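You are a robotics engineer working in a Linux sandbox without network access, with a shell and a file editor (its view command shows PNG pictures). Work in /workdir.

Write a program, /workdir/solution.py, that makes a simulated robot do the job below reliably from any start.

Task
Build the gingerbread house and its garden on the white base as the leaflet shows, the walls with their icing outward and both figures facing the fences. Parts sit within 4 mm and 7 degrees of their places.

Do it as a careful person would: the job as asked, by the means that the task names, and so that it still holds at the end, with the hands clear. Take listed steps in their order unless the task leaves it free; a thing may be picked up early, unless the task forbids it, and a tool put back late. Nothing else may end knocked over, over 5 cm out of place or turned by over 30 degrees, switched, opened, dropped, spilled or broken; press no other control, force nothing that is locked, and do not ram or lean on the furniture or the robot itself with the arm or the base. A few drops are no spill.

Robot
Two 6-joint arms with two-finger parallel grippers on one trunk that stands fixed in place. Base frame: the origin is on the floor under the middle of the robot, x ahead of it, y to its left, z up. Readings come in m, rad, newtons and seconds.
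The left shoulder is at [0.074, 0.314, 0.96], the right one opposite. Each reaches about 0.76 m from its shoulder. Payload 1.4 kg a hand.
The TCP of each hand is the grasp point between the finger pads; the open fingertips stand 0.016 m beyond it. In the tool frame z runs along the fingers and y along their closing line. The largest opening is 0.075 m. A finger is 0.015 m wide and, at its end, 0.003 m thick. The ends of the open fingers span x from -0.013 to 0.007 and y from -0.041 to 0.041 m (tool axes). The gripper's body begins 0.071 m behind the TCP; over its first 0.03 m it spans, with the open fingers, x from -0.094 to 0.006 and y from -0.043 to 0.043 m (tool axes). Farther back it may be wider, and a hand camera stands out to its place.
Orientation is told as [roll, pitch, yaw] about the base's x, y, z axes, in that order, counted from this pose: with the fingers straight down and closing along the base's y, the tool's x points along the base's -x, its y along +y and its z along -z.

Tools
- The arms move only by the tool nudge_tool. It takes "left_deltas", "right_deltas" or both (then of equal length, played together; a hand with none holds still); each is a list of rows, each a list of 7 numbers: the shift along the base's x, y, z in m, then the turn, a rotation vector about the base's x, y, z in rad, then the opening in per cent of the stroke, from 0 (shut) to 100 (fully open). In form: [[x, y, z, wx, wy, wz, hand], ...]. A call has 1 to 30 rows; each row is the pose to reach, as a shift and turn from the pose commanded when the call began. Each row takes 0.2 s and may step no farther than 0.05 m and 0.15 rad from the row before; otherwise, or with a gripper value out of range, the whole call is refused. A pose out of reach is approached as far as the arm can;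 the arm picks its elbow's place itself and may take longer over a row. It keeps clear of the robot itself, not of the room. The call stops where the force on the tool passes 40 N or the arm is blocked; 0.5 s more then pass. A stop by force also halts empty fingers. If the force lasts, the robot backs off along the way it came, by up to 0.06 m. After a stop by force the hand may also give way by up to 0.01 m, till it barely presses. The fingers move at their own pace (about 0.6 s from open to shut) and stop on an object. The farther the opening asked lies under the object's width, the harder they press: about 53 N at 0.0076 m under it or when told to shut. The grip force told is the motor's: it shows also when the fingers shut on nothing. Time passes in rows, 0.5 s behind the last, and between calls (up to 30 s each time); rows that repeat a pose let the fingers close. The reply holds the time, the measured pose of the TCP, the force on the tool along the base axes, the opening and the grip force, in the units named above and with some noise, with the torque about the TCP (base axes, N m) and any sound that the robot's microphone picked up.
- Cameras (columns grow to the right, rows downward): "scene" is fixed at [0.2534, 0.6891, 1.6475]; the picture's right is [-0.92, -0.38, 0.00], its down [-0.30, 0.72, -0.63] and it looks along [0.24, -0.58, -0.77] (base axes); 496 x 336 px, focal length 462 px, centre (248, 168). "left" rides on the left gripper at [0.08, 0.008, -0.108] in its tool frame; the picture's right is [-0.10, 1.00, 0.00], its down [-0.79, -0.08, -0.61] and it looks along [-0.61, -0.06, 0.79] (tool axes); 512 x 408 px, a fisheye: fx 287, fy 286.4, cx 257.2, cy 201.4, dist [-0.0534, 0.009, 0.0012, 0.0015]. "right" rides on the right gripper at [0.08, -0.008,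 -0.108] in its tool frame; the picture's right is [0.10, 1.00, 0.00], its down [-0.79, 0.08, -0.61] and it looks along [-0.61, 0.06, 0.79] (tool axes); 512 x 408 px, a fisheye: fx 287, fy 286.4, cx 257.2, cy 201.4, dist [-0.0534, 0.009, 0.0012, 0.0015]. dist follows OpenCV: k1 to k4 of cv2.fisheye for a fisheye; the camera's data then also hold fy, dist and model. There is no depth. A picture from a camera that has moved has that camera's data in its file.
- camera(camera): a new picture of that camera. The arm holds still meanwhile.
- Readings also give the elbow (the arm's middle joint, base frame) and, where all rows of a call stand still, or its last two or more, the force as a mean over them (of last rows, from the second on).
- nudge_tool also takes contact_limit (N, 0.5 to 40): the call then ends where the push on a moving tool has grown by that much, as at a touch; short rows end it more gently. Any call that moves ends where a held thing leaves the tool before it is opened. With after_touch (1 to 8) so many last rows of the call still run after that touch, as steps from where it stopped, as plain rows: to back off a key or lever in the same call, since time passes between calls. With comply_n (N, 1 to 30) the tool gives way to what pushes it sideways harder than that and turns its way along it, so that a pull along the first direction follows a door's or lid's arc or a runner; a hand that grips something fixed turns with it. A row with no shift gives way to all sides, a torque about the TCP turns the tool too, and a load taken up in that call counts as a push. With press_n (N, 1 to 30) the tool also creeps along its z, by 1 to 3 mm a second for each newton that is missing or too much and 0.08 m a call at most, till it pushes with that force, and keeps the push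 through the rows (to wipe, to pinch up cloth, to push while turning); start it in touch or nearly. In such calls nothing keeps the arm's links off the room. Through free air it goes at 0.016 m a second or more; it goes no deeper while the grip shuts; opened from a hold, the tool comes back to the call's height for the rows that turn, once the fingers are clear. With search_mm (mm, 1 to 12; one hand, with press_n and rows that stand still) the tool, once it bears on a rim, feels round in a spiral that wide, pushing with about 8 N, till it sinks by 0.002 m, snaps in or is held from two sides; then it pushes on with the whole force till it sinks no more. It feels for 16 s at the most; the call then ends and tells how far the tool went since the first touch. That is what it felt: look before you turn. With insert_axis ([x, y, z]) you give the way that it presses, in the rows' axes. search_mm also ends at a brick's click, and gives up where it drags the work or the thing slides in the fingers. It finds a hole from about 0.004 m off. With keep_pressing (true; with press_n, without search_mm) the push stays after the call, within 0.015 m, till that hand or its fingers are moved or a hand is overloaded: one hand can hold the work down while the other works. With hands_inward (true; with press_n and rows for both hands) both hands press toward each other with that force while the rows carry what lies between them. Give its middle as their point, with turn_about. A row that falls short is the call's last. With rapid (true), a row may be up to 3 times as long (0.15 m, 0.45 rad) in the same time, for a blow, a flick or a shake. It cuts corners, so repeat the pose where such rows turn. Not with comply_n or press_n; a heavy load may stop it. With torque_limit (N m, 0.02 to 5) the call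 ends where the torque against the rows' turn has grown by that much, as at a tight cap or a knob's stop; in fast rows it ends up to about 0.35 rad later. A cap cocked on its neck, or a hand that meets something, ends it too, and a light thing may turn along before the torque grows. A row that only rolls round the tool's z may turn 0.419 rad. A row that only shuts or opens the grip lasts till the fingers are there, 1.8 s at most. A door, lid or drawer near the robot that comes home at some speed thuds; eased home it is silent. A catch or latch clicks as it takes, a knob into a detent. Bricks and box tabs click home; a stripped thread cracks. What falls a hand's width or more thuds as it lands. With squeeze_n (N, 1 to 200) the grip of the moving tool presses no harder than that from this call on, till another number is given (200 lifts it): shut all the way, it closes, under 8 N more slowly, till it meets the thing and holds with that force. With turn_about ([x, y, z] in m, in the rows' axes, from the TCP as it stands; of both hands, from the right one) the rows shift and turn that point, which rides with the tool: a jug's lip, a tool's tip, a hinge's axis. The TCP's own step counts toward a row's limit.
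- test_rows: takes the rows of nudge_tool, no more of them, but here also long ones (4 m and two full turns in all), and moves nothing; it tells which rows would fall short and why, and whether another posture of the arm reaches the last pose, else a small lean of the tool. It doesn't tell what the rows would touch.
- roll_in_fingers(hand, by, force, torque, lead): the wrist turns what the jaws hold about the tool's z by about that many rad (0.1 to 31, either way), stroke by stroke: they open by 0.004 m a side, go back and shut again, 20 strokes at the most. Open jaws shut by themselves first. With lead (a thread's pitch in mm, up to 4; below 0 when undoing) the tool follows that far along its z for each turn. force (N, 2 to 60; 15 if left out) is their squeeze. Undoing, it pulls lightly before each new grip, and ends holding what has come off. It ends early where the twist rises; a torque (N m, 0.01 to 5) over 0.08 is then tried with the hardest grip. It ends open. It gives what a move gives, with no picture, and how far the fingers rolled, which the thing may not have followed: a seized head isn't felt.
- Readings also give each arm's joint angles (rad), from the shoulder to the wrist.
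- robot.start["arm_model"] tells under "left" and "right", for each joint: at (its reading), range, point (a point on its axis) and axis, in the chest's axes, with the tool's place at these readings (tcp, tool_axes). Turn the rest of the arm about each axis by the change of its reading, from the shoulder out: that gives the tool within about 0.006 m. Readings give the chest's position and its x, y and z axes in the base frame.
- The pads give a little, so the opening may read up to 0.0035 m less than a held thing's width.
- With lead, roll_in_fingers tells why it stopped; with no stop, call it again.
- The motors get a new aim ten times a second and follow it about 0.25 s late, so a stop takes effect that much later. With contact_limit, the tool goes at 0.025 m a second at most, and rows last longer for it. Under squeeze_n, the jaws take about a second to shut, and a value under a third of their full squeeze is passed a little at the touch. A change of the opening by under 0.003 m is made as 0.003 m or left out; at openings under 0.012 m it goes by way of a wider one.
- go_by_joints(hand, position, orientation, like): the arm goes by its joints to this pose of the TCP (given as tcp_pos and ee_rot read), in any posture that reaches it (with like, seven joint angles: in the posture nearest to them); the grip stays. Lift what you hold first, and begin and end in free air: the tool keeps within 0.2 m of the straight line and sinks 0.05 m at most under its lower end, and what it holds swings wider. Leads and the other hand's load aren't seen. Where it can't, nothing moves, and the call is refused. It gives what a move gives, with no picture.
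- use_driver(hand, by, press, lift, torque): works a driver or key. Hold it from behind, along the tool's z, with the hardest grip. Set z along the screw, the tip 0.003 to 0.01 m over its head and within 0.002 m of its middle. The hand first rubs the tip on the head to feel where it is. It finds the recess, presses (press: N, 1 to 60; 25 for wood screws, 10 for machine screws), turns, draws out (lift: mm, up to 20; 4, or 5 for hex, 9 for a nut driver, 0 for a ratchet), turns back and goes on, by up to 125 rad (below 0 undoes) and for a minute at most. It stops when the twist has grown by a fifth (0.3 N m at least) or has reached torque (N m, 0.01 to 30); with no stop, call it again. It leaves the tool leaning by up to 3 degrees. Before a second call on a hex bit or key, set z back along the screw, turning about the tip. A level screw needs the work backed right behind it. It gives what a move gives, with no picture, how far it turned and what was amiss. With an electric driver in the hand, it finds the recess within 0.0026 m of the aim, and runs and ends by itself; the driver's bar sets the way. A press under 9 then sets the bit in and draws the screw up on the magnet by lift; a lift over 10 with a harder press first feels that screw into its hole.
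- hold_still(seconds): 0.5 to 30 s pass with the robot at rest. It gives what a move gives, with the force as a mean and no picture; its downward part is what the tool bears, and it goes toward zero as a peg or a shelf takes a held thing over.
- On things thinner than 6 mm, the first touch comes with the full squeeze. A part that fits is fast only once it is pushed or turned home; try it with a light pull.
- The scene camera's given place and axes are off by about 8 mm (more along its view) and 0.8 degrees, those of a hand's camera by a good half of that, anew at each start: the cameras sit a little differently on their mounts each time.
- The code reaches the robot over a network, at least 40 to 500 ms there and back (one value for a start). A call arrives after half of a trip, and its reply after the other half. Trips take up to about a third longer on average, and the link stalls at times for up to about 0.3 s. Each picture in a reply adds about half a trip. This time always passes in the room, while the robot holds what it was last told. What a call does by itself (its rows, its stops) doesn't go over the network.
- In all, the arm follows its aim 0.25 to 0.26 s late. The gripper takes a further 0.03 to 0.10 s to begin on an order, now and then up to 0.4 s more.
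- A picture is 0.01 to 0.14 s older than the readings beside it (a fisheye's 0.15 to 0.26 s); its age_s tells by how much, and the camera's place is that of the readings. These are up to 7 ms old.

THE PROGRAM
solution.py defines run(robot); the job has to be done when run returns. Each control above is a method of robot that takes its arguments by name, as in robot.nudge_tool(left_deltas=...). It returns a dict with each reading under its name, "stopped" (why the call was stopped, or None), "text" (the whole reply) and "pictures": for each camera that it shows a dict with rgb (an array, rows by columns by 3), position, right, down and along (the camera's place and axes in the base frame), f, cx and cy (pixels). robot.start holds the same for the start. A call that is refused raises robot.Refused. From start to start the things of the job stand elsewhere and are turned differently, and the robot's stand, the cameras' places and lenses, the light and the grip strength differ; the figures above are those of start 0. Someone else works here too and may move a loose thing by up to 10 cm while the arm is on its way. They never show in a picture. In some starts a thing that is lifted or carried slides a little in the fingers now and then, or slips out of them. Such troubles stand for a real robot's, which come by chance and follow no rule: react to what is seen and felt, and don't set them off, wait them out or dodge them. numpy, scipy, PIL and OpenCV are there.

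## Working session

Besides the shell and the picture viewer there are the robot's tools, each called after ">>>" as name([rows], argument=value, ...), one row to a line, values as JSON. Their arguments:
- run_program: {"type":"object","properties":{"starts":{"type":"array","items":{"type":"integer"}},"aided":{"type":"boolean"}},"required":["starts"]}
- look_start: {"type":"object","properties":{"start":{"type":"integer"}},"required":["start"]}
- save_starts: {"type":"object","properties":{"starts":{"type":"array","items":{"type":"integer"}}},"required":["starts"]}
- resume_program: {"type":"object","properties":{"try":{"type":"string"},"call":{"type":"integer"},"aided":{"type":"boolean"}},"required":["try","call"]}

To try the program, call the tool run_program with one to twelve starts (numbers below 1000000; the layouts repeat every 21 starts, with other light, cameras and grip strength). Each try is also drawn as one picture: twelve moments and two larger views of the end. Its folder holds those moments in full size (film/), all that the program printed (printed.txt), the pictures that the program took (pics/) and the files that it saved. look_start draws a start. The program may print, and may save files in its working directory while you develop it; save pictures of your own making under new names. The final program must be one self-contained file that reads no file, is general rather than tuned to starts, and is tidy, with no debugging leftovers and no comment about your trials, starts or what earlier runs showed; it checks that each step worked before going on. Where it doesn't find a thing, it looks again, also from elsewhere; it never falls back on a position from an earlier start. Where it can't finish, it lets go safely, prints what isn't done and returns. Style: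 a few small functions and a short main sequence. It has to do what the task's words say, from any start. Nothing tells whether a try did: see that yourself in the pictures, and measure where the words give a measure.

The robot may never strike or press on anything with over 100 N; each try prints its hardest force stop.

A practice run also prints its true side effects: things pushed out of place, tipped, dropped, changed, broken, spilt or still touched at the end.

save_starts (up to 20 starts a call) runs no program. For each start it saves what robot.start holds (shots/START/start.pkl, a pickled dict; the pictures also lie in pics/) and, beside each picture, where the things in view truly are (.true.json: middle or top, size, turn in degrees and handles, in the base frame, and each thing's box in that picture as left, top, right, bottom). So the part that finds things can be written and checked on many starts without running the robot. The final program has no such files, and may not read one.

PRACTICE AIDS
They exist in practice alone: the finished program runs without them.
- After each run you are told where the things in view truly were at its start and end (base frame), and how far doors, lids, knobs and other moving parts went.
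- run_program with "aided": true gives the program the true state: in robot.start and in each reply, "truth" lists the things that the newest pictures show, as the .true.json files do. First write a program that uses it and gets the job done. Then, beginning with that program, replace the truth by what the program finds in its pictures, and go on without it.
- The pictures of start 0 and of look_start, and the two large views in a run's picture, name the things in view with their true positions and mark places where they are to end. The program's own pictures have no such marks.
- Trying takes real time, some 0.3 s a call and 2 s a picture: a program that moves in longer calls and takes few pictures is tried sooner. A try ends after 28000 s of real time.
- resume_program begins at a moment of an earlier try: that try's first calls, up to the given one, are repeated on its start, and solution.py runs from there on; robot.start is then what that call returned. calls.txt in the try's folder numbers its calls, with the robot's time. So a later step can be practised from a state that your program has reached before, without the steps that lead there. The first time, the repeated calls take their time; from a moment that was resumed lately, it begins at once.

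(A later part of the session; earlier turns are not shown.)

```bash
cd /workdir; cat src/p8_skills.py src/p9_main.py
```

```text
# ---------------------------------------------------------------- picking up and putting down

HOVER = 5 * MM


def sway(part, seat, scale=1, rise=0.7):
    """How a part may have moved where it rests."""
    if seat.depth:
        return loose([part], part.pose, np.array([1, 1.5, rise]) * scale, np.array([rise / 1.5, 3, 0.6]) * scale)
    return loose([part], pose(part.middle), np.array([2, 2, 1]) * scale, np.array([1, 1, 2]) * scale)


def check_hold(scene, arms):
    """Looks at the kit and at how the part sits in the first arm's hand. A held roof shows a little narrower along the grip's line."""
    arm, part, views = arms[0], arms[0].part, scene.look(*arms)
    pads, expected, fits = arm.tool @ pose(Z * PAD), part.pose, []
    squashed = np.eye(4) - 0.006 * arm.squeeze * (part.name == 'roof') * np.pad(np.outer(arm.hold[1, :3], arm.hold[1, :3]), (0, 1))
    for scale, reaches in ((1, (10, 4)), (4, (36, 14, 4))):
        part.pose, freedom = expected @ squashed, loose([part], pads, np.array([2, 0.7, 2]) * scale, np.array([0.6, 3, 0.6]) * scale)
        if part.name in ('roof', 'stick'):
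            freedom = {part: np.c_[freedom[part], loose([part], expected, 0, Z * 2 * scale)[part]]}
        fits.append((scene.refine(views, part, freedom, reaches) - 0.02 * scale, part.pose @ np.linalg.inv(squashed)))
        if fits[0][0] > 0.45:
            break
    part.pose = leaders(fits)[0][1]
    arm.hold = inv(arm.tool) @ part.pose
    note('hold %s %.1f N' % (' '.join('%.2f' % f[0] for f in fits), arm.squeeze), arm.grip0 @ arm.hold, arm.part)


def close_in(arm, cage):
    """Brings the open fingers along their length to a pose."""
    arm.glide([cage @ BACK, cage @ pose(-Z * 12 * MM)], 0.3)
    for _ in range(4):
        arm.approach(cage @ pose(-Z * 12 * MM), cage)
        note('cage', inv(cage) @ arm.tool)
        if gap(arm.tool @ pose(Z * PAD), cage @ pose(Z * PAD))[0] < 2 * MM:
            return


def pick(scene, leg):
    part, arm, stance, seat = leg.part, leg.arm, leg.source, leg.part.seat
    scene.ready(arm, seat.pose @ stance.cage, stance.opening)
    share = scene.refine(scene.look(arm), part, sway(part, seat))
    note('rest %.2f' % share, inv(seat.pose) @ part.pose, part)
    if share < 0.3 and not seat.depth:
        raise Lost(part)
    close_in(arm, part.pose @ stance.cage)
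    if stance.lean:
        arm.glide([seat.pose @ stance.slant @ leg.grip], 0.15)
    if not arm.pinch(leg.width):
        arm.jaws(stance.opening)
        arm.glide([part.pose @ stance.cage, part.pose @ stance.cage @ BACK], 0.2)
        raise Lost(part)
    off = inv((seat.pose if stance.lean else part.pose) @ stance.slant @ leg.grip) @ arm.tool
    arm.part, arm.hold, part.seat = part, inv(leg.grip @ pose(off[:3, 3] * (1, 0, 1), rotvec(off) * Y)), None
    arm.grip0 = leg.grip
    arm.glide([seat.pose @ place @ inv(seat.pose) @ arm.tool for place in seat.way[::-1]], 0.25 if len(seat.way) == 1 else 0.12)
    note('lifted %.1f mm %.1f N' % (arm.opening / MM, arm.squeeze))


class Fitting:
    """Putting the part in an arm's hand on a seat, with the other arm watching."""

    def __init__(self, scene, arm, stance):
        self.scene, self.arm, self.part, self.stance, self.seat = scene, arm, arm.part, stance, stance.seat
        self.rest, self.leaning = sunk(self.seat, stance.lean), spin(Y, stance.lean)
        self.ends = self.part.points[self.part.points[:, 2] < (1 * MM if self.seat.depth else 1)]
        scene.travel(arm, arm.joints(self.tool(self.seat.way[0]))[0])
        self.arms = scene.watch(arm, self.part, [self.tool(place) for place in self.seat.way + [pose(), self.seat.above(min(self.seat.depth, 0.04))]])
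        check_hold(scene, self.arms)

    def tool(self, place):
        return self.seat.pose @ place @ self.leaning @ inv(self.arm.hold)

    def place(self):
        return inv(self.seat.pose) @ self.arm.tool @ self.arm.hold @ inv(self.leaning)

    def offsets(self):
        return apply(self.place(), self.ends) - self.ends

    def lower(self, height):
        self.arm.glide([pose(Z * (height - (self.offsets() @ self.seat.up).mean())) @ self.arm.tool], 0.08)

    def in_line(self, slack):
        if self.seat.depth:
            return (abs(self.offsets()).max(0)[:2] < np.array([1.3, 1.7]) * MM * slack).all()
        return np.linalg.norm(self.offsets() - self.seat.up * HOVER, axis=1).max() < 2.6 * MM * slack

    def hover(self, attempt):
        """Comes to just over the seat; tells whether the part is seen to be in line with it."""
        way, hover = self.seat.way, self.seat.above(self.seat.depth + HOVER)
        if len(way) > 1:
            self.arm.glide([self.tool(place) for place in (way[-2::-1][:-1] if attempt else way[:1])], 0.2)
            self.arm.approach(self.tool(pose(Z * 15 * MM) @ way[1]), self.tool(way[1]))
            self.arm.glide([self.tool(place) for place in way[2:] + [hover]], 0.12)
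        else:
            for higher in (HOVER * (not attempt), 0, 0):
                self.arm.approach(self.tool(way[0]), self.tool(self.seat.above(higher) @ hover))
                if not higher and self.in_line(1):
                    break
        check_hold(self.scene, self.arms)
        note('hover', self.place())
        return self.in_line(1 + attempt / 5)

    def sink(self, catch):
        """Lowers the part past a height where it may catch, rubbing it to and fro if it does."""
        height = max(self.rest - 3 * MM, catch - 8 * MM)
        self.lower(height)
        for size in (2, 3.5, 0):
            check_hold(self.scene, self.arms)
            note('down', self.place())
            if self.offsets()[:, 2].max() < max(self.rest + 2 * MM, catch - 4 * MM):
                return True
            if size:
                self.arm.glide([self.tool(spot(x * size, y * size, height / MM)) for x, y in ((1, 0), (-1, 0), (0, 1), (0, -1), (0, 0))], 0.06)
        return False

    def release(self):
        self.lower(self.rest - 0.5 * MM * (not self.seat.depth))
        note('home', self.place())
        self.arm.let_go(self.stance.opening)
        self.part.seat, self.part.pose = self.seat, self.seat.pose
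        if self.stance.lean:
            self.arm.glide([self.seat.pose @ self.stance.cage], 0.12)
        self.arm.glide([self.arm.tool @ BACK], 0.3)


def misfit(part, seat):
    """How far a part lies from a seat, as a share of what is allowed; it can't lie deeper than the seat."""
    shift = part.middle - at(seat.pose @ inv(part.pose), part.middle)
    return max(np.linalg.norm(np.maximum(shift, (-1, -1, 0))) / (4 * MM), gap(part.pose, seat.pose)[1] / (7 * DEG))


def verify(scene, part, views):
    """Checks that a part sits on its seat, in doubt from two more sides; if it doesn't, its seat becomes the place where it is."""
    seat = part.seat
    for scale, reaches in ((1.5, (10, 4)), (4, (24, 10, 4))):
        part.pose = seat.pose
        share = scene.refine(views or scene.inspect(part.middle), part, sway(part, seat, scale, 2), reaches)
        note('placed %.2f off %.2f' % (share, misfit(part, seat)), inv(seat.pose) @ part.pose, part)
        if share > 0.35 and misfit(part, seat) < 0.75:
            return
        views = None
    if share < 0.35:
        raise Lost(part)
    place = seat.place if seat.depth else inv(seat.support.pose) @ part.pose
    part.seat = Seat(seat.support, place, seat.depth / MM, seat.width / MM, seat.way if seat.depth else ())


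def put(scene, arm, stance):
    fitting = Fitting(scene, arm, stance)
    part, seat = fitting.part, fitting.seat
    if not any(fitting.hover(attempt) and all(map(fitting.sink, seat.catches)) for attempt in range(8)):
        arm.glide([fitting.tool(place) for place in seat.way[::-1]], 0.12)
        raise Trouble(f'the {part.name} does not go into its place')
    fitting.release()
    verify(scene, part, scene.look(*fitting.arms))


def pull_base(scene, distance):
    """Draws the base nearer by the ledge between a fence's slot and its edge."""
    base, room, shift = scene.base, scene.room(scene.base), pose(-scene.board.pose[:3, 0] * distance)
    holds = np.array([tool_on((-102, y, BASE_TOP), yaw, tilt) for y in (30, -30) for yaw in (0, 180) for tilt in range(-20, 21, 5)])
    options = []
    for arm in scene.arms:
        q, leeway = arm.joints(np.array([base.pose @ holds, base.pose @ holds @ BACK, shift @ base.pose @ holds]))
        clear = room.clearance(arm_points(arm, q, 21 * MM)).min(0)
        options += [(min(a, 20 * MM) + min(b, 6 * MM) - 0.1 * (1 + hold[2, 2]), arm, hold) for a, b, hold in zip(leeway.min(0), clear, holds) if min(a, b) > 2 * MM]
    if not options:
        raise Trouble('the base is out of reach')
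    _, arm, hold = leaders(options)[0]
    scene.ready(arm, base.pose @ hold, 21 * MM)
    scene.look(arm)
    close_in(arm, base.pose @ hold)
    arm.pinch(14 * MM)
    note('ledge %.1f mm %.1f N' % (arm.opening / MM, arm.squeeze))
    start, aim = arm.tool, arm.tool
    for _ in range(12):
        left = distance - (start - arm.tool)[:3, 3] @ scene.board.pose[:3, 0]
        note('pull %.1f %s' % (left / MM, arm.reply[arm.name + '_wrist_force']), inv(start) @ arm.tool)
        if left < 3 * MM:
            break
        aim = pose(-scene.board.pose[:3, 0] * min(left, 15 * MM)) @ aim
        arm.send(arm.joints(blend(arm.tool_at(arm.aim - arm.droop), aim, np.linspace(0.2, 1, 5)))[0] + arm.droop)
    base.pose = pose((arm.tool - start)[:3, 3] * (1, 1, 0)) @ base.pose
    arm.let_go(21 * MM)
    arm.glide([arm.tool @ BACK], 0.2)
    scene.look(arm, reaches=(40, 14, 4), slid=6)
    note('base', inv(scene.board.pose) @ base.pose)
    scene.look(arm)
    note('base', inv(scene.board.pose) @ base.pose)


# ---------------------------------------------------------------- the job

def leaflet(base):
    """The leaflet's steps in their order: the kind of part, and the seats that would do for it."""
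    def slot(x, y, yaws=(0, 180), depth=GROOVE, **more):
        return [Seat(base, spot(x, y, BASE_TOP - GROOVE, yaw), depth, 8, **more) for yaw in yaws]

    def on_top(place):
        return [Seat(base, place @ spot(0, 0, 0, yaw)) for yaw in (0, 180)]

    under_hooks = [[spot(12, 0, 80, turn), spot(12, 0, 22, turn), spot(0, 0, 24)] for turn in (28, -28)]
    return [('gable', slot(84.5, 0, [180])), ('gable', slot(-14.5, 0, [0])),
            *[('wall', [seat for way in under_hooks for seat in slot(35, 44.5 * side, [-90 * side], way=way)]) for side in (-1, 1)],
            *[('roof', on_top(spot(35, 30 * side, 94.5) @ spin(X, -side * 38.07 * DEG))) for side in (1, -1)],
            ('chimney', on_top(spot(35, 0, 115.2))),
            ('forked tree', slot(40, -114)), ('pointed tree', slot(40, -114, (90, -90), 80, way=[spot(0, 0, 100)], catches=(44, GROOVE))),
            ('figure', slot(-45, -114, [0])), ('figure', slot(0, 112, [0])),
            ('stick', slot(-85, 120, range(0, 360, 90))), ('fence', slot(-90, 52)), ('fence', slot(-90, -52))]


def survey(scene):
    for arm in scene.arms:
        arm.follow([inverse(pose((0.24, 0.5 * arm.side, 0.99)) @ FINGERS_DOWN, arm.side)[0]])
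    scene.find_kit()
    for arm in scene.arms:
        scene.park(scene.other(arm))
        scene.calibrate(arm)
    checkpoint(scene, 'calibrated')
    for part in scene.parts:
        if not part.seat:
            find(scene, part)


def recover(scene, leg, lost):
    """After a mishap: sets down a part that is still held, or clears the hand and looks for the part."""
    arm, part = leg.arm, leg.part
    if arm.part and not lost:
        room = scene.room()
        stop = plan(scene, part, free_slots(scene, room, part) or free_places(scene, room, part))
        if stop.cost == np.inf:
            raise Trouble(f'there is no place to set the {part.name} down')
        return put(scene, arm, stop.target)
    if arm.part:
        part.pose = arm.tool @ arm.hold
        arm.let_go(leg.width + 20 * MM)
    arm.glide([arm.tool @ BACK], 0.2)
    find(scene, part, [leg.source.seat, leg.target.seat])


def bring(scene, parts, goals):
    """Brings the handiest of the parts to one of the goals, in as many legs as it takes."""
    for _ in range(10):
        leg = cheapest(plan(scene, part, goals) for part in parts)
        if leg.cost == np.inf:
            raise Trouble(f'no arm can bring the {leg.part.name} to its place')
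        say(leg.part.name, desc(leg))
        parts = [leg.part]
        try:
            pick(scene, leg)
            put(scene, leg.arm, leg.target)
        except Trouble as trouble:
            say('MISHAP', trouble)
            leg.part.mishaps += 1
            recover(scene, leg, isinstance(trouble, Lost))
        checkpoint(scene, 'put')
        if leg.part.seat in goals:
            return leg.part
    raise Trouble(f'the {parts[0].name} could not be brought to its place')


def draw_near(scene):
    """Pulls a base that stands far off nearer, after clearing the gap before it."""
    if scene.base.pose[0, 3] > 0.54:
        for part in scene.parts:
            x, y, _ = at(inv(scene.base.pose), part.middle) / MM
            if not part.seat.depth and x < -110 and abs(y) < 175:
                places = free_places(scene, scene.room(part), part)
                bring(scene, [part], [seat for seat in places if seat.up[2] > 0.9 and abs(seat.place[1, 3]) > 200 * MM])
        pull_base(scene, 42 * MM)
```

```bash
cd /workdir; kill 8165 2>/dev/null; ps aux | grep -v grep | grep -i "load.txt" | head; cat dev/harness.py dev/m6.py dev/m7.py dev/mk.sh dev/sum.py dev/calls.py dev/show.py dev/off.py dev/pl.py dev/ed.py; ls runs | tail -15; nproc; free -g
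```

```text
# dev harness: appended to the sources; logs, checkpoints, overlays
import pickle,time,sys,os,traceback,json
np.set_printoptions(precision=1,suppress=True,linewidth=220)
class Spy:
    def __init__(s,robot,n=0): s.robot=robot;s.start=robot.start;s.Refused=robot.Refused;s.n=n;s.truth={};s.log=[]
    def __getattr__(s,k):
        f=getattr(s.robot,k)
        def g(**kw):
            s.n+=1;r=f(**kw)
            if k=='camera': s.truth=r.get('truth')
            else: s.log.append((s.n,kw,{a:b for a,b in r.items() if a not in('pictures','truth')}))
            if r.get('stopped'): say('STOPPED',r['stopped'])
            return r
        return g
OUT=None;SPY=None;T0=time.time()
def say(*a):
    print('[%d]'%SPY.n,*a,file=OUT,flush=True)
def six(t): return '%s %s'%(t[:3,3]*1e3,rotvec(t)/DEG)
NAMES={'roof':'roof panel','forked tree':'forked','pointed tree':'pointed'}
def note(tag,t=None,part=None):
    e=''
    if part is not None:
        P=outline_points(part.faces);c=at(part.pose,(P.min(0)+P.max(0))/2);tr=truth(NAMES.get(part.name,part.name),c)
        if tr: e='| est-true %s yaw %.1f tilt %.0f/%s'%((c-tr['centre'])*1e3,(np.degrees(np.arctan2(part.pose[1,0],part.pose[0,0]))-tr['yaw']+45)%90-45,np.degrees(np.arccos(min(1,part.pose[2,2]))),tr['tilt'])
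    say(' ',tag,six(t) if t is not None else '',e)
def truth(name,near):
    tr=SPY.truth;tr=tr.get('things',tr) if isinstance(tr,dict) else tr
    c=[t for t in tr or [] if name in t['name']]
    return min(c,key=lambda t:np.linalg.norm(np.array(t['centre'])-near)) if c else None
def strip(scene):
    for a in scene.arms: a.robot=None;a.reply={k:v for k,v in a.reply.items() if k not in('pictures','truth')}
class Pk(pickle.Pickler):
    def persistent_id(s,o):
        if isinstance(o,type) and o.__name__ in('Arm','Scene','Seat','Body','View','Face') and globals().get(o.__name__) is o: return 'c'+o.__name__
        if isinstance(o,Spy): return 'spy'
        if isinstance(o,list):
            for k,v in dict(SHAPES,board=BOARD,base=BASE,table=TABLE).items():
                if o is v: return 'f'+k
class Un(pickle.Unpickler):
    def persistent_load(s,p): return SPY if p=='spy' else globals()[p[1:]] if p[0]=='c' else dict(SHAPES,board=BOARD,base=BASE,table=TABLE)[p[1:]]
def checkpoint(scene,tag):
    for a in scene.arms: a.reply={k:v for k,v in a.reply.items() if k not in('pictures','truth')}
    with open('ck_%d.pkl'%SPY.n,'wb') as f: Pk(f).dump(scene)
    say('CHECKPOINT',tag,'real %.0f cpu %.0f clock %.0f'%(time.time()-T0,time.process_time(),max(a.reply['clock'] for a in scene.arms)))
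def restore(f):
    scene=Un(open(f,'rb')).load()
    for b in scene.parts+[scene.board,scene.base]: b.points=outline_points(b.faces);b.mishaps=getattr(b,'mishaps',0)
    for a in scene.arms:
        if not hasattr(a,'friction'): a.friction,a.droop=np.array([5, 15, 10, 9, 9.5, 8]) * 1e-3, np.array([0, -3.5, -6, 0, 0, 0]) * 1e-3
    return scene
SHOTS=[]
_fit=fit
def fit(views,bodies,masks,freedoms,reaches=(14,4)):
    r=_fit(views,bodies,masks,freedoms,reaches)
    for v in views:
        if not hasattr(v,'n'): v.n=SPY.n
        SHOTS.append((v.n,v.pose.copy(),[(b.name,b.pose.copy()) for b in bodies+masks],[m.pose.copy() for m in v.masks],{b.name:a for b,a in r[1].items() if b.name in('base','board')}))
    return r
def begin(robot,n=0):
    global OUT,SPY
    OUT=open('out.txt','w');SPY=Spy(robot,n);return SPY
def finish():
    pickle.dump((SHOTS,SPY.log),open('log.pkl','wb'));say('END real %.0f cpu %.0f'%(time.time()-T0,time.process_time()))
def desc(l):
    if l.source is None: l=l._replace(source=l.target)
    g=l.grip;return str((at(g,Z*PAD)*1e3).round())+' %s c%.1f tilt%3d cam%s lean %d/%d open %d/%d to %s'%(l.arm.name[0],l.cost,np.degrees(np.arccos(-g[2,2])),'dn' if g[2,0]<0 else 'up',round(l.source.lean/DEG),round(l.target.lean/DEG),l.source.opening/MM,l.target.opening/MM,(l.target.seat.place[:2,3]*1e3).round())
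def run(robot):
    robot=begin(robot)
    try:
        S=Scene(robot);survey(S);checkpoint(S,'found')
        for p in S.parts[11:]: note('FOUND '+p.name,inv(S.board.pose)@p.pose,p)
        draw_near(S);checkpoint(S,'near');done=[]
        for kind,goals in leaflet(S.base):
            try: done.append(bring(S,[p for p in S.parts if p.name==kind and p not in done],goals))
            except Trouble as e:
                say('TROUBLE',e)
                if any(a.part for a in S.arms): break
        for a in S.arms: S.park(a)
    except Exception: say(traceback.format_exc())
    finally: finish()
def run(robot):
    robot=begin(robot,39)
    try:
        S=restore('/workdir/runs/032_start11/ck_39.pkl');done=[]
        for p in S.parts: p.faces=SHAPES[p.name]
        for kind,goals in leaflet(S.base)[:7]:
            try: done.append(bring(S,[p for p in S.parts if p.name==kind and p not in done],goals))
            except Trouble as e:
                say('TROUBLE',e)
                if any(a.part for a in S.arms): break
    except Exception: say(traceback.format_exc())
    finally: finish()
#!/bin/bash
# usage: dev/mk.sh main.py  -> solution.py = sources + harness + main
cd /workdir; (echo "import os; os.environ['OMP_NUM_THREADS']=os.environ['OPENBLAS_NUM_THREADS']='1'"; cat src/p*.py; echo; echo 'cv2.setNumThreads(1)'; cat dev/harness.py "$1") > solution.py; python3 -c "import ast;ast.parse(open('/workdir/solution.py').read())"
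# usage: sum.py run  ; short summary of each start of a run
import sys,glob,re
for d in sorted(glob.glob('/workdir/runs/%s*'%sys.argv[1].replace('_','_start'))):
    try: L=open(d+'/out.txt').read().split('\n')
    except Exception: print(d,'no out');continue
    st=int(d.split('start')[1]);ck=[l for l in L if 'CHECKPOINT' in l]
    print('==',d.split('/')[-1],'layout',st%21,'legs',sum('CHECKPOINT put' in l for l in L),'hovers',sum(' hover ' in l for l in L),ck[-1].split('CHECKPOINT')[1] if ck else '')
    cur=''
    for i,l in enumerate(L):
        m=re.match(r'\[\d+\] ([a-z ]+) \[',l)
        if m: cur=m[1]
        p=re.search(r'pinch .* > ([\d.]+) mm ([\d.]+) N ([\d.]+) s',l);o=re.search(r'placed ([\d.]+) off ([\d.]+)',l)
        if any(k in l for k in('MISHAP','TROUBLE','Error','NOT DONE')) or 'STOPPED' in l and 'left the tool' not in l or p and (float(p[2])<2.6 or float(p[2])>6.5 and float(p[1])<20 and cur not in('stick','chimney')) or o and (float(o[1])<=.35 or float(o[2])>=.75): print('   ',cur,l[:130])
# usage: calls.py run from to
exec(open('/workdir/dev/off.py').read())
SH,LOG=pickle.load(open(folder(sys.argv[1])+'/log.pkl','rb'))
for n,kw,r in LOG:
    if int(sys.argv[2])<=n<=int(sys.argv[3]):
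        a='left' if 'left_deltas' in kw else 'right';d=kw.get(a+'_deltas',[[0]*7])
        print(n,a[0],len(d),'ask %.1f'%(d[-1][6]*.75),np.array(r[a+'_tcp_pos'])*1e3,r[a+'_wrist_force'],'%.1f mm %.1f N t %.1f'%(r[a+'_opening']*1e3,r[a+'_grip_force'],r['clock']),(r['stopped'] or '')[:70],r.get('sound',''),[l for l in r['text'].split('\n') if 'sound' in l or 'hear' in l])
# usage: show.py run scale cols n1 n2 ...   (n with suffix r = raw, no overlay); crops round the middle if scale>1.5
exec(open('/workdir/dev/base.py').read())
run=sys.argv[1];run=run if '/' in run else glob.glob('/workdir/runs/'+run.replace('_','_start'))[0];s=float(sys.argv[2]);cols=int(sys.argv[3])
SH,LOG=pickle.load(open(run+'/log.pkl','rb'));FACES=dict(SHAPES,board=BOARD,base=BASE,table=TABLE)
calls=[int(l.split()[0]) for l in open(run+'/calls.txt') if l.strip().endswith('camera')]
pics=sorted([f for f in glob.glob(run+'/pics/*.png') if not os.path.basename(f).startswith('000')],key=lambda f:int(os.path.basename(f).split('_')[0]))
files=dict(zip(calls[::-1],pics[::-1]))
ims=[]
for a in sys.argv[4:]:
    n=int(a.rstrip('r'));v=load(files[n]);sh=[x for x in SH if x[0]==n]
    B=[]
    if sh and not a.endswith('r'):
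        _,v.pose,bs,hs,ag=sh[-1];B=[Body(k,FACES[k],p) for k,p in bs if k in FACES]+[Body('h',f,p) for f,p in zip([PALM]+FINGERS,hs)]
    im=overlay(v,B,s,gain=min(2,0.75/np.percentile(v.rgb,80)))
    if s>1.5: h,w=im.shape[:2];im=np.ascontiguousarray(im[int(h*.22):int(h*.9),int(w*.24):int(w*.76)])
    cv2.putText(im,a,(5,18),0,0.6,(0,255,255),2);ims.append(im)
mont(ims,'/workdir/tmp/m.png',cols)
# offline helpers: scene from a checkpoint, placed views from the log
exec(open('/workdir/dev/base.py').read())
FACES=dict(SHAPES,board=BOARD,base=BASE,table=TABLE)
class Un(pickle.Unpickler):
    def persistent_load(s,p): return None if p=='spy' else globals()[p[1:]] if p[0]=='c' else FACES[p[1:]]
def folder(run): return glob.glob('/workdir/runs/'+run.replace('_','_start'))[0]
def scene_of(run,n=None):
    fs=sorted(glob.glob(folder(run)+'/ck_*.pkl'),key=lambda f:int(f.split('_')[-1][:-4]));f=fs[0] if n is None else [x for x in fs if int(x.split('_')[-1][:-4])<=n][-1]
    S=Un(open(f,'rb')).load()
    for b in S.parts+[S.board,S.base]: b.points=outline_points(b.faces);b.mishaps=0
    return S
def logged(run):
    run=folder(run);SH,LOG=pickle.load(open(run+'/log.pkl','rb'))
    calls=[int(l.split()[0]) for l in open(run+'/calls.txt') if l.strip().endswith('camera')]
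    pics=sorted([f for f in glob.glob(run+'/pics/*.png') if not os.path.basename(f).startswith('000')],key=lambda f:int(os.path.basename(f).split('_')[0]))
    return SH,dict(zip(calls[::-1],pics[::-1])),LOG
HANDS=[PALM]+FINGERS+[PALM]+FINGERS+[CAMERA]+[CUBE]*8
def view_of(SH,files,n):
    v=load(files[n]);c=[x for x in SH if x[0] in(n,n+1)];c=[x for x in c if x[0]==n] or c
    d=[np.linalg.norm(x[1][:3,3]-v.pose[:3,3]) for x in c];x=[x for x,e in zip(c,d) if e<min(d)+0.01][-1]
    v.pose=x[1];v.masks=[Body('h',f,p) for f,p in zip(HANDS,x[3])];v.bodies=[Body(k,FACES[k],p) for k,p in x[2] if k in FACES];return v
def note(tag,t=None,part=None): print('  ',tag,'' if t is None else '%s %s'%(t[:3,3]*1e3,rotvec(t)/DEG))
def scene_at(run,n):
    class R: pass
    r=R();r.start=pickle.load(open('/workdir/shots/0/start.pkl','rb'));S=Scene(r);SH,files,LOG=logged(run);x=[x for x in SH if x[0]<=n][-1]
    for b,(k,p) in zip([S.board,S.base]+S.parts,x[2]): b.pose=p
    return S,SH,files
exec(open('/workdir/dev/base.py').read())
def desc(l):
    g=l.grip;return '%s:%s%.1f t%d %s%s'%(l.part.name[:3],l.arm.name[0],l.cost,np.degrees(np.arccos(-g[2,2])),'L%d/%d'%(round(l.source.lean/DEG),round(l.target.lean/DEG)) if l.source.lean or l.target.lean else '','' if l.target.seat in goals else '>%s'%(l.target.seat.place[:2,3]*1e3).round())
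class R: pass
def loose_of(s):
    T={}
    for f in glob.glob(f'/workdir/shots/{s}/pics/*.true.json'):
        d=json.load(open(f));d=d.get('things',d) if isinstance(d,dict) else d
        for t in d: T[t['name'],tuple(np.round(t['centre'],3))]=t
    return [t for t in T.values() if 'roof' in t['name']]+[t for t in T.values() if 'chim' in t['name']]
def setup(s,pull=None):
    r=R();r.start=pickle.load(open(f'/workdir/shots/{s}/start.pkl','rb'));S=Scene(r);K=pose((*ORG[s],.752));S.board.pose=K
    S.base.pose=pose(pull if pull is not None else -X*(0.042 if ORG[s][0]>.54 else 0))@K
    for p in S.parts[:11]: p.pose=p.seat.pose
    for p,t in zip(S.parts[11:],loose_of(s)):
        c=np.array(t['centre']);rest=pose() if t['tilt']<45 else RESTS['chimney'][1 if s==2 else 2]
        if s in(0,10) and p.name=='chimney': c[:2]=at(K,(-.13,-.25,0))[:2]
        p.pose=lying(p,np.r_[c[:2],.752 if t['tilt']<45 else .74],rest,{2:18+90,12:0,15:-63}[s] if t['tilt']>45 else t['yaw']+90);p.seat=Seat(S.board,inv(K)@p.pose)
    return S
def sub(f,a,b):
    f='/workdir/src/'+[x for x in __import__('os').listdir('/workdir/src') if x.startswith(f)][0]
    s=open(f).read();assert s.count(a)==1,(f,a,s.count(a));open(f,'w').write(s.replace(a,b))
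def cut(f,a,b,new):
    f='/workdir/src/'+[x for x in __import__('os').listdir('/workdir/src') if x.startswith(f)][0]
    s=open(f).read();i=s.index(a);j=s.index(b,i) if b else len(s);open(f,'w').write(s[:i]+new+s[j:])
033_start32
033_start53
033_start74
034_start11
035_start11
036_start210
036_start211
036_start213
036_start215
036_start217
036_start218
036_start219
036_start223
036_start224
036_start229
2
               total        used        free      shared  buff/cache   available
Mem:               3           0           3           0           0           3
Swap:              0           0           0
```

```bash
cd /workdir; python dev/sum.py 036 | cut -c1-220
```

```text
== 036_start210 layout 0 legs 16 hovers 47  put real 3076 cpu 366 clock 2131
      look [75]   placed 0.83 off 0.75 [ 2.6 -0.9  0.7] [-0.7  0.8  0.6] | est-true [ 2.5 10.2  0.7] yaw 1.3 tilt 1/0
      cage [92]   pinch 21.1 > 16.1 mm 34.0 N 1.3 s  
      cage [144]   pinch 40.0 > 7.8 mm 10.0 N 1.3 s  
      look [324] TROUBLE no arm can bring the roof to its place
      hover [398] MISHAP the chimney does not go into its place
      look [441]   placed 0.08 off 0.28 [-0.5 -0.9  0.4] [-0.1 -0.2 -0.3] | est-true [ 1.7  9.  93.6] yaw -0.2 tilt 0/0
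      look [446]   placed 0.07 off 2.94 [-9.8 -7.   0.8] [0.5 1.3 3.9] | est-true [10.4 15.8 94. ] yaw 4.0 tilt 1/0
      look [446] MISHAP the chimney is lost
      look [508] TROUBLE the chimney was not found
== 036_start211 layout 1 legs 17 hovers 35  put real 2462 cpu 239 clock 1759
      look [360]   placed 0.72 off 1.14 [4.6 0.1 1.4] [-0.7 -0.7  0.3] | est-true [0.2 0.4 0.6] yaw -1.7 tilt 1/0
      look [365]   placed 0.77 off 1.30 [5.6 0.  0.3] [-1.2 -1.4 -0.4] | est-true [ 1.3  0.5 -0.5] yaw -2.4 tilt 2/0
== 036_start213 layout 3 legs 18 hovers 40  put real 2781 cpu 295 clock 1879
      cage [79]   pinch 21.0 > 16.1 mm 35.4 N 0.9 s  
      down [372] MISHAP the wall does not go into its place
== 036_start215 layout 5 legs 4 hovers 16  put real 700 cpu 70 clock 451
      cage [50]   pinch 21.2 > 12.2 mm 0.5 N 1.0 s  
      cage [67]   pinch 29.0 > 7.6 mm 8.3 N 1.0 s  
      cage [104]   pinch 40.0 > 7.6 mm 9.7 N 1.0 s  
      look [125]   placed 0.82 off 0.83 [ 0.4 -0.6 -1. ] [-0.3 -3.9 -0.4] | est-true [-1.  -8.4 -1.1] yaw -1.3 tilt 4/4
      look [130]   placed 0.64 off 0.87 [ 0.4  1.5 -3.5] [ 0.3 -3.8  0.3] | est-true [-1.4 -7.8 -3.6] yaw -0.5 tilt 4/4
      hover [262] MISHAP the wall does not go into its place
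      hover [263] STOPPED stopped in row 30 (right hand): the arm was blocked; the commanded pose is now the measured one
      hover [263] TROUBLE the right arm was stopped: stopped in row 30 (right hand): the arm was blocked; the commanded pose is now the measur
== 036_start217 layout 7 legs 15 hovers 21  put real 1719 cpu 194 clock 1137
      look [249]   placed 0.74 off 0.80 [3.3 0.2 1. ] [ 0.7 -0.9  0.9] | est-true [ 1.2 -6.7  0.2] yaw 1.2 tilt 1/0
      look [254]   placed 0.64 off 0.80 [3.2 0.6 1.3] [ 1.7 -1.   0.1] | est-true [ 0.8 -6.6  0.5] yaw 0.6 tilt 2/0
      look [483]   placed 0.34 off 0.22 [ 0.1  0.  -1.5] [-0.5  1.4  0.2] | est-true [ 2.6 -7.6 -1.5] yaw 0.7 tilt 2/0
      look [488]   placed 0.25 off 0.67 [-0.7 -0.1  2.7] [ 0.7  1.6 -0.2] | est-true [ 1.8 -8.9  2.6] yaw 0.3 tilt 2/0
      look [488] MISHAP the fence is lost
== 036_start218 layout 8 legs 15 hovers 33  put real 2049 cpu 222 clock 1368
      cage [48]   pinch 21.1 > 16.0 mm 26.3 N 1.2 s  
      hover [508] MISHAP the stick does not go into its place
      look [525]   placed 0.10 off 0.17 [ 0.   0.4 -0. ] [-0.5 -0.1  0. ] | est-true [-27.2   7.7  29. ] yaw -9.5 tilt 0/90
      look [531]   placed 0.10 off 0.77 [ 2.1 -0.7  1.8] [-1.   0.7  0.2] | est-true [-25.5   5.7  30.8] yaw -9.3 tilt 1/90
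      look [531] TROUBLE the stick is lost
== 036_start219 layout 9 legs 5 hovers 26  put real 1439 cpu 140 clock 884
      cage [49]   pinch 21.0 > 16.1 mm 32.4 N 1.1 s  
      look [137]   placed 0.08 off 1.33 [ 0.1 -0.3  1. ] [ 0.3 -5.6  0.1] | est-true [70.2  3.1 38.7] yaw 3.2 tilt 6/90
      look [142]   placed 0.05 off 2.02 [ 9.8 -1.5  4.9] [ 1.3 -4.   0.1] | est-true [58.3  4.8 42.8] yaw 3.0 tilt 4/90
      look [142] MISHAP the gable is lost
      look [155] TROUBLE no arm can bring the gable to its place
      down [262] MISHAP the gable does not go into its place
      down [433] MISHAP the wall does not go into its place
      down [433] TROUBLE there is no place to set the wall down
== 036_start223 layout 13 legs 1 hovers 19  put real 481 cpu 53 clock 332
      cage [52]   pinch 20.9 > 12.2 mm 0.4 N 0.8 s  
      look [107]   placed 0.04 off 0.67 [ 0.1 -0.2 -3. ] [ 0.1 -2.9 -0.1] | est-true [18.9 18.8 34.9] yaw 14.8 tilt 3/90
      look [112]   placed 0.06 off 3.59 [1.5 2.9 7.9] [  2.2 -15.4  -0.2] | est-true [30.7 18.4 43.8] yaw 14.3 tilt 16/90
      look [112] MISHAP the gable is lost
      look [129] TROUBLE no arm can bring the gable to its place
      cage [140]   pinch 38.0 > 7.4 mm 7.8 N 1.0 s  
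      down [244] MISHAP the gable does not go into its place
      down [342] TROUBLE the gable does not go into its place
== 036_start224 layout 14 legs 8 hovers 30  put real 1194 cpu 136 clock 763
      cage [262]   pinch 39.9 > 18.5 mm 2.4 N 1.0 s  
      hover [357] MISHAP the chimney does not go into its place
      hover [402] TROUBLE the chimney does not go into its place
== 036_start229 layout 19 legs 0 hovers 6  near real 171 cpu 27 clock 126
      hover [95] MISHAP the gable is lost
      look [175] TROUBLE the gable was not found
      look ValueError: min() iterable argument is empty
```

View /workdir/start0/pics/000_scene.png

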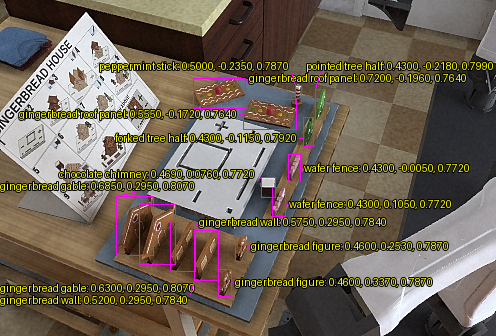

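```bash
cd /workdir; cut -c1-200 runs/036_start229/out.txt | sed -n 1,90p; ls runs/036_start229 | head -30; cat runs/036_start229/printed.txt | head
```

```text
[9]   look [543 543] [274 324]  
[12]   look [557 578] [240 300]  
[14]   look [604 607] [153 248]  
[16]   look [439 440] [305 330]  
[21]   look [526 567] [175 253]  
[23]   look [594 597] [284 319]  
[26]   look [581 619] [52 52]  
[28]   look [533 545] [223 275]  
[28] CHECKPOINT calibrated real 94 cpu 11 clock 80
[30]   look [126 162] [224 339]  
[32]   look [155 156] [206 306]  
[32]   guess 0.96 [  88.3 -248.8   -1. ] [ 0.2 -0.3 90.1] | est-true [-15.4 -23.2  -1. ] yaw -1.6 tilt 0/0
[34]   look [123 196] [205 275]  
[36]   look [224 259] [143 237]  
[36]   guess 0.96 [ -22.4 -248.6    0.9] [ 0.6  1.3 89.8] | est-true [-15.8 -19.6   0.9] yaw -1.8 tilt 1/0
[38]   look [211 276] [176 254]  
[40]   look [242 243] [ 81 144]  
[40]   guess 0.69 [-140.5 -325.4    0.3] [ -0.4   0.4 114.8] | est-true [-18.4 -15.8   0.3] yaw -0.8 tilt 0/0
[40]   guess 0.69 [-140.5 -325.3    0.4] [ -0.3  -0.3 -65.2] | est-true [-18.4 -15.7   0.4] yaw -0.9 tilt 0/0
[40]   guess 0.27 [-140.3 -325.3    0.2] [ 0.   0.3 14.7] | est-true [-18.  -15.9   0.2] yaw -11.0 tilt 0/0
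[40]   guess 0.27 [-140.3 -325.3    0.2] [  -0.5    0.  -165.3] | est-true [-18.  -15.9   0.2] yaw -11.0 tilt 0/0
[40]   guess 0.18 [-142.7 -325.    -0.4] [-0.1  0.1 78.3] | est-true [-20.5 -15.5  -0.4] yaw -37.4 tilt 0/0
[40]   guess 0.17 [-143.1 -326.6   -0.1] [  -0.1   -0.  -100.6] | est-true [-21.  -17.1  -0.1] yaw -36.3 tilt 0/0
[40]   guess 0.09 [ 187.1 -116.8  -11.9] [-0.1  0.1  2.9] | est-true [315.3 182.9 -11.9] yaw -22.8 tilt 0/0
[40]   guess 0.09 [ 187.1 -116.8  -11.9] [  -0.1   -0.1 -177.1] | est-true [315.3 182.9 -11.9] yaw -22.8 tilt 0/0
[40]   guess 0.12 [ 188.8 -112.8  -12. ] [-0.   0.1 94.6] | est-true [317.  186.9 -12. ] yaw -21.1 tilt 0/0
[40]   guess 0.12 [ 188.8 -112.8  -12. ] [ -0.1  -0.  -85.4] | est-true [317.  186.9 -12. ] yaw -21.1 tilt 0/0
[42]   look [18 41] [160 216]  
[44]   look [143 172] [333 406]  
[44]   guess 0.82 [-140.7 -325.     0.4] [ -0.2  -0.6 116.4] | est-true [-18.7 -15.6   0.4] yaw 0.7 tilt 0/0
[44] CHECKPOINT found real 171 cpu 27 clock 126
[44]   FOUND roof [  88.3 -248.8   -1. ] [ 0.2 -0.3 90.1] | est-true [-15.4 -23.2  -1. ] yaw -1.6 tilt 0/0
[44]   FOUND roof [ -22.4 -248.6    0.9] [ 0.6  1.3 89.8] | est-true [-15.8 -19.6   0.9] yaw -1.8 tilt 1/0
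[44]   FOUND chimney [-140.7 -325.     0.4] [ -0.2  -0.6 116.4] | est-true [-18.7 -15.6   0.4] yaw 0.7 tilt 0/0
[44] CHECKPOINT near real 171 cpu 27 clock 126
[44] gable [ 0.  0. 80.] l c8.1 tilt  9 camdn lean 0/0 open 27/27 to [ 20. 245.]
[49]   look [159 174] [277 354]  
[49]   rest 0.49 [ 0.4 -0.1 -0. ] [ 0.   0.2 -0.1] | est-true [ -1.8 -20.7  -0. ] yaw -1.8 tilt 0/0
[51]   cage [ 0.4  1.6 -4. ] [-0.4 -0.3  0.2] 
[52]   cage [-0.   1.8 -0.4] [-0.3 -0.2 -0. ] 
[53]   pinch 27.1 > 6.7 mm 5.4 N 1.0 s  
[54]   lifted 6.7 mm 4.3 N  
[59]   look [417 426] [243 309]  
[59]   hold 0.40 0.36 3.5 N [ 0.1 -2.2 -2.1] [-0.1  0.2 -0.5] | est-true [ -1.1 -20.4  -1.2] yaw -2.0 tilt 1/0
[63]   look [432 442] [279 333]  
[63]   hold 0.46 4.1 N [ 0.1 -2.1 -2.4] [ 0.4  0.5 -0.5] | est-true [ -1.4 -19.4  -1.7] yaw -1.6 tilt 1/0
[63]   hover [-1.9  0.2 18.3] [0.3 0.5 0.1] 
[66]   look [434 445] [290 339]  
[66]   hold 0.35 0.37 3.9 N [ 2.2 -1.5 -2. ] [0.6 1.9 0.5] | est-true [ -4.4 -20.4  -1.5] yaw -0.6 tilt 1/1
[66]   hover [ 2.7  0.  10.5] [0.  1.  1.1] 
[69]   look [433 442] [270 326]  
[69]   hold 0.44 0.36 4.5 N [ 1.  -1.6 -2.3] [1.1 2.1 0.2] | est-true [ -4.4 -19.5  -1.7] yaw -1.0 tilt 1/2
[69]   hover [-2.8  0.5 17.3] [ 0.6  0.5 -0.4] 
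[73]   look [439 450] [303 355]  
[73]   hold 0.45 3.7 N [ 0.3 -1.1 -2.5] [ 1.7  2.3 -0.1] | est-true [ -3.4 -19.6  -2.5] yaw -2.0 tilt 0/2
[73]   hover [-1.7  1.4 16.5] [ 0.4  0.3 -0.3] 
[76]   look [429 444] [364 420]  
[76]   hold 0.40 0.37 4.3 N [ 0.5 -0.3 -2.2] [ 1.6  2.5 -0.2] | est-true [ -4.3 -20.4  -1.4] yaw -2.2 tilt 2/1
[76]   down [-6.   3.1 10.6] [ 0.4  1.5 -0.5] 
[79]   look [431 445] [370 439]  
[79]   hold 0.45 0.39 4.2 N [ 0.3 -0.4 -1.2] [ 1.6  2.7 -0.3] | est-true [ -4.1 -20.6  -2.2] yaw -1.5 tilt 1/1
[79]   down [-5.9  3.2  9.8] [0.3 1.2 0.2] 
[83]   look [427 439] [350 426]  
[83]   hold 0.43 0.39 4.7 N [ 0.3 -0.2 -0.7] [ 1.6  2.9 -0.2] | est-true [ -4.6 -20.5  -1.6] yaw -1.6 tilt 1/2
[83]   down [-5.5  3.1 10.5] [0.3 1.4 0. ] 
[88]   look [430 444] [325 401]  
[88]   hold 0.34 0.33 4.4 N [0.4 1.  0. ] [ 2.4  2.9 -0.3] | est-true [ -7.2 -20.7  -1.3] yaw -1.8 tilt 1/1
[88]   hover [-5.6  3.1 15.7] [ 1.1  1.  -0.1] 
[89] STOPPED stopped in row 12 (left hand): the held thing left the tool; the commanded pose is now the measured one
[94]   look [424 434] [369 473]  
[94]   hold 0.02 0.20 1.4 N [-2.6 14.5 -2.1] [3.2 3.  2.6] | est-true [ -6.5 -19.    1.7] yaw 0.3 tilt 3/6
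[94]   hover [-17.4  18.4  13.8] [1.5 2.7 2.9] 
[95] MISHAP the gable is lost
[100]   look [ 99 163] [220 288]  
[102]   look [164 183] [113 177]  
[102]   in slot 0.12 [-1.3  1.2  0.7] [-0.1  1.5 -1. ] | est-true [-45.2   5.8  -1.3] yaw -5.7 tilt 2/36
[104]   look [101 149] [220 301]  
[106]   look [74 77] [ 98 168]  
[106]   in slot 0.12 [-4.5  1.4  1.5] [-0.2 -0.9  0.4] | est-true [-39.4   2.8  -0.5] yaw -4.3 tilt 1/36
[108]   look [ 85 117] [266 396]  
[110]   look [151 168] [232 377]  
[110]   guess 0.32 [ 27.2 209.8  10.8] [-125.2   -2.8 -127.2] | est-true [ 16.1 -30.4 -45.7] yaw -18.2 tilt 89/36
[110]   guess 0.35 [114.7 182.8  11.9] [-29.2 -87.4 -28.1] | est-true [  4.5 -26.4 -46.3] yaw 21.6 tilt 91/36
[110]   guess 0.25 [109.1 240.8  21.1] [ 35.9 -90.   31.5] | est-true [  2.5 -38.2 -41.2] yaw -42.3 tilt 95/36
[110]   guess 0.22 [ 74.8 246.2  13.6] [ 71.5 -67.1  71.9] | est-true [ 11.3 -50.9 -43.2] yaw -25.7 tilt 89/36
[110]   guess 0.17 [114.9 222.9  14.7] [ 17.1 -89.7  20.5] | est-true [ -1.8 -41.2 -43.3] yaw 34.7 tilt 91/36
[110]   guess 0.19 [ 82.6 158.8   7.1] [-64.2 -66.8 -66.6] | est-true [ 12.5 -28.7 -46.3] yaw 23.8 tilt 86/36
[110]   guess 0.16 [ 55.4 157.   21.3] [-91.3 -57.6 -85.5] | est-true [ 13.  -35.9 -39.9] yaw -25.9 tilt 94/36
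[110]   guess 0.10 [ 37.2 238.   13.5] [103.6 -37.7 101.5] | est-true [ 11.9 -40.8 -44.4] yaw 24.8 tilt 91/36
[110]   guess 0.10 [ 34.7 220.   17.6] [15.5 91.6 -6. ] | est-true [ 21.9 -35.4 -41.8] yaw 8.4 tilt 93/36
calls.txt
ck_28.pkl
ck_44.pkl
film
film.png
log.pkl
out.txt
pics
printed.txt
solution.py
```

```bash
cd /workdir; python dev/calls.py 036_229 30 100 | cut -c1-200
```

```text
31 r 16 ask 40.0 [ 493.2 -297.1  845.3] [-3.4, -0.7, 0.1] 39.9 mm 0.0 N t 90.1   []
33 r 15 ask 40.0 [ 490.9 -358.5  888.3] [3.3, -0.3, 0.2] 39.9 mm 0.0 N t 96.2   []
35 r 17 ask 40.0 [ 448.6 -405.7  845.7] [-2.9, 3.1, 0.2] 39.9 mm 0.1 N t 100.9   []
37 r 13 ask 40.0 [ 484.7 -366.7  870.5] [-3.6, 1.6, 0.2] 39.9 mm 0.1 N t 106.1   []
39 r 15 ask 40.0 [ 462.1 -276.8  872.5] [2.3, 0.3, 0.7] 39.9 mm 0.0 N t 110.3   []
41 r 15 ask 40.0 [ 374.3 -444.9  873.1] [-0.4, 0.7, -0.3] 39.9 mm 0.1 N t 121.0   []
43 r 20 ask 40.0 [ 317.6 -477.7  853.1] [-0.1, 0.3, -0.1] 39.9 mm 0.0 N t 126.2   []
45 r 15 ask 40.0 [ 241.1 -501.8  991.7] [-0.9, 0.5, 0.1] 39.9 mm 0.0 N t 136.9   []
46 l 1 ask 0.0 [241.  501.3 991.1] [0.1, -0.2, 0.0] 0.0 mm 42.3 N t 138.3   []
47 l 1 ask 27.0 [241.  501.4 991.1] [0.4, -0.8, -0.2] 27.1 mm 0.1 N t 139.3   []
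48 l 24 ask 27.0 [533.1 151.3 891.6] [0.1, -0.1, -0.8] 27.1 mm 0.0 N t 144.9   []
50 l 8 ask 27.0 [531.5 147.2 852.4] [4.6, -0.7, 1.1] 27.1 mm 0.1 N t 147.7   []
51 l 9 ask 27.0 [532.3 146.3 844.5] [-6.5, 1.4, -0.8] 27.1 mm 0.0 N t 150.1   []
52 l 9 ask 27.0 [532.4 145.2 841. ] [6.1, -1.9, 0.8] 27.1 mm 0.0 N t 152.6   []
53 l 1 ask 6.5 [531.8 145.4 840.5] [1.0, -0.2, 0.5] 6.7 mm 5.4 N t 153.6   []
54 l 9 ask 6.5 [533.3 145.4 879.8] [0.1, -0.2, -1.1] 6.7 mm 4.3 N t 156.0   []
55 l 30 ask 6.5 [503.7 135.3 924.9] [-2.7, 0.4, -1.4] 6.7 mm 3.9 N t 163.0   []
56 l 13 ask 6.5 [530.8 143.5 881.2] [7.4, -2.4, 1.2] 6.7 mm 3.5 N t 166.3   []
57 r 30 ask 40.0 [419.4  60.9 904.9] [-0.4, -1.3, -1.3] 39.9 mm 0.0 N t 173.7   []
60 l 13 ask 6.5 [527.4 140.4 857.9] [-7.3, 1.6, -2.3] 6.7 mm 4.3 N t 178.9   []
61 l 15 ask 6.5 [530.3 140.3 862. ] [-6.6, 1.8, -1.0] 6.7 mm 4.1 N t 182.5   []
64 l 12 ask 6.5 [530.3 140.5 854.4] [3.1, -0.6, 0.6] 6.7 mm 3.9 N t 186.5   []
67 l 17 ask 6.5 [535.1 139.7 860.8] [-8.9, 2.8, -1.0] 6.7 mm 4.5 N t 192.1   []
70 l 17 ask 6.5 [533.8 139.7 854.2] [0.3, 0.1, -0.9] 6.7 mm 4.0 N t 197.8   []
71 l 17 ask 6.5 [534.6 138.3 860.8] [2.6, -1.0, -0.1] 6.7 mm 3.7 N t 201.8   []
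74 l 10 ask 6.5 [537.4 137.4 852.9] [-4.9, 1.7, 0.1] 6.7 mm 4.3 N t 205.4   []
77 l 25 ask 6.5 [537.9 138.2 851.6] [-3.5, 1.6, -0.2] 6.7 mm 4.2 N t 212.6   []
80 l 30 ask 6.5 [539.3 139.2 852.3] [6.4, -2.6, 1.6] 6.7 mm 4.2 N t 220.8   []
81 l 9 ask 6.5 [537.8 138.2 851.6] [-3.9, 2.2, -0.6] 6.7 mm 4.7 N t 223.4   []
84 l 22 ask 6.5 [542.1 139.3 861.3] [-9.6, 2.5, -2.1] 6.7 mm 4.2 N t 230.1   []
85 l 21 ask 6.5 [541.5 139.9 858.5] [3.0, -1.4, 0.1] 6.7 mm 4.7 N t 234.9   []
86 l 21 ask 6.5 [540.3 138.8 857.1] [-6.3, 2.0, -2.0] 6.7 mm 4.4 N t 239.7   []
89 l 29 ask 6.5 [584.8 120.4 866.6] [-3.2, 1.4, -1.0] 6.1 mm 2.8 N t 244.5 stopped in row 12 (left hand): the held thing left the tool; the comma  []
90 l 18 ask 6.5 [548.9 136.8 865.4] [5.0, -1.7, 2.0] 6.1 mm 3.0 N t 248.8   []
91 l 29 ask 6.5 [548.8 137.1 858.5] [-2.3, 0.0, 0.7] 6.7 mm 1.4 N t 255.2   []
92 l 29 ask 6.5 [545.7 136.5 856.8] [-5.1, 1.9, -0.2] 6.3 mm 1.4 N t 261.6   []
95 l 17 ask 6.5 [532.  152.7 850.1] [-6.5, 2.0, -2.1] 6.3 mm 0.1 N t 267.4   []
96 l 1 ask 27.0 [536.4 152.5 853.9] [5.3, -1.5, -0.1] 27.3 mm 0.0 N t 268.2   []
97 l 20 ask 27.0 [592.5 127.6 874.2] [0.4, -1.0, -1.9] 27.3 mm 0.0 N t 272.8   []
98 r 30 ask 40.0 [ 238.9 -500.   992.5] [-0.4, 0.5, -0.4] 39.9 mm 0.0 N t 279.6   []
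99 l 13 ask 40.0 [536.6 171.3 918.5] [0.0, 0.3, -1.5] 40.1 mm 0.0 N t 283.3   []
```

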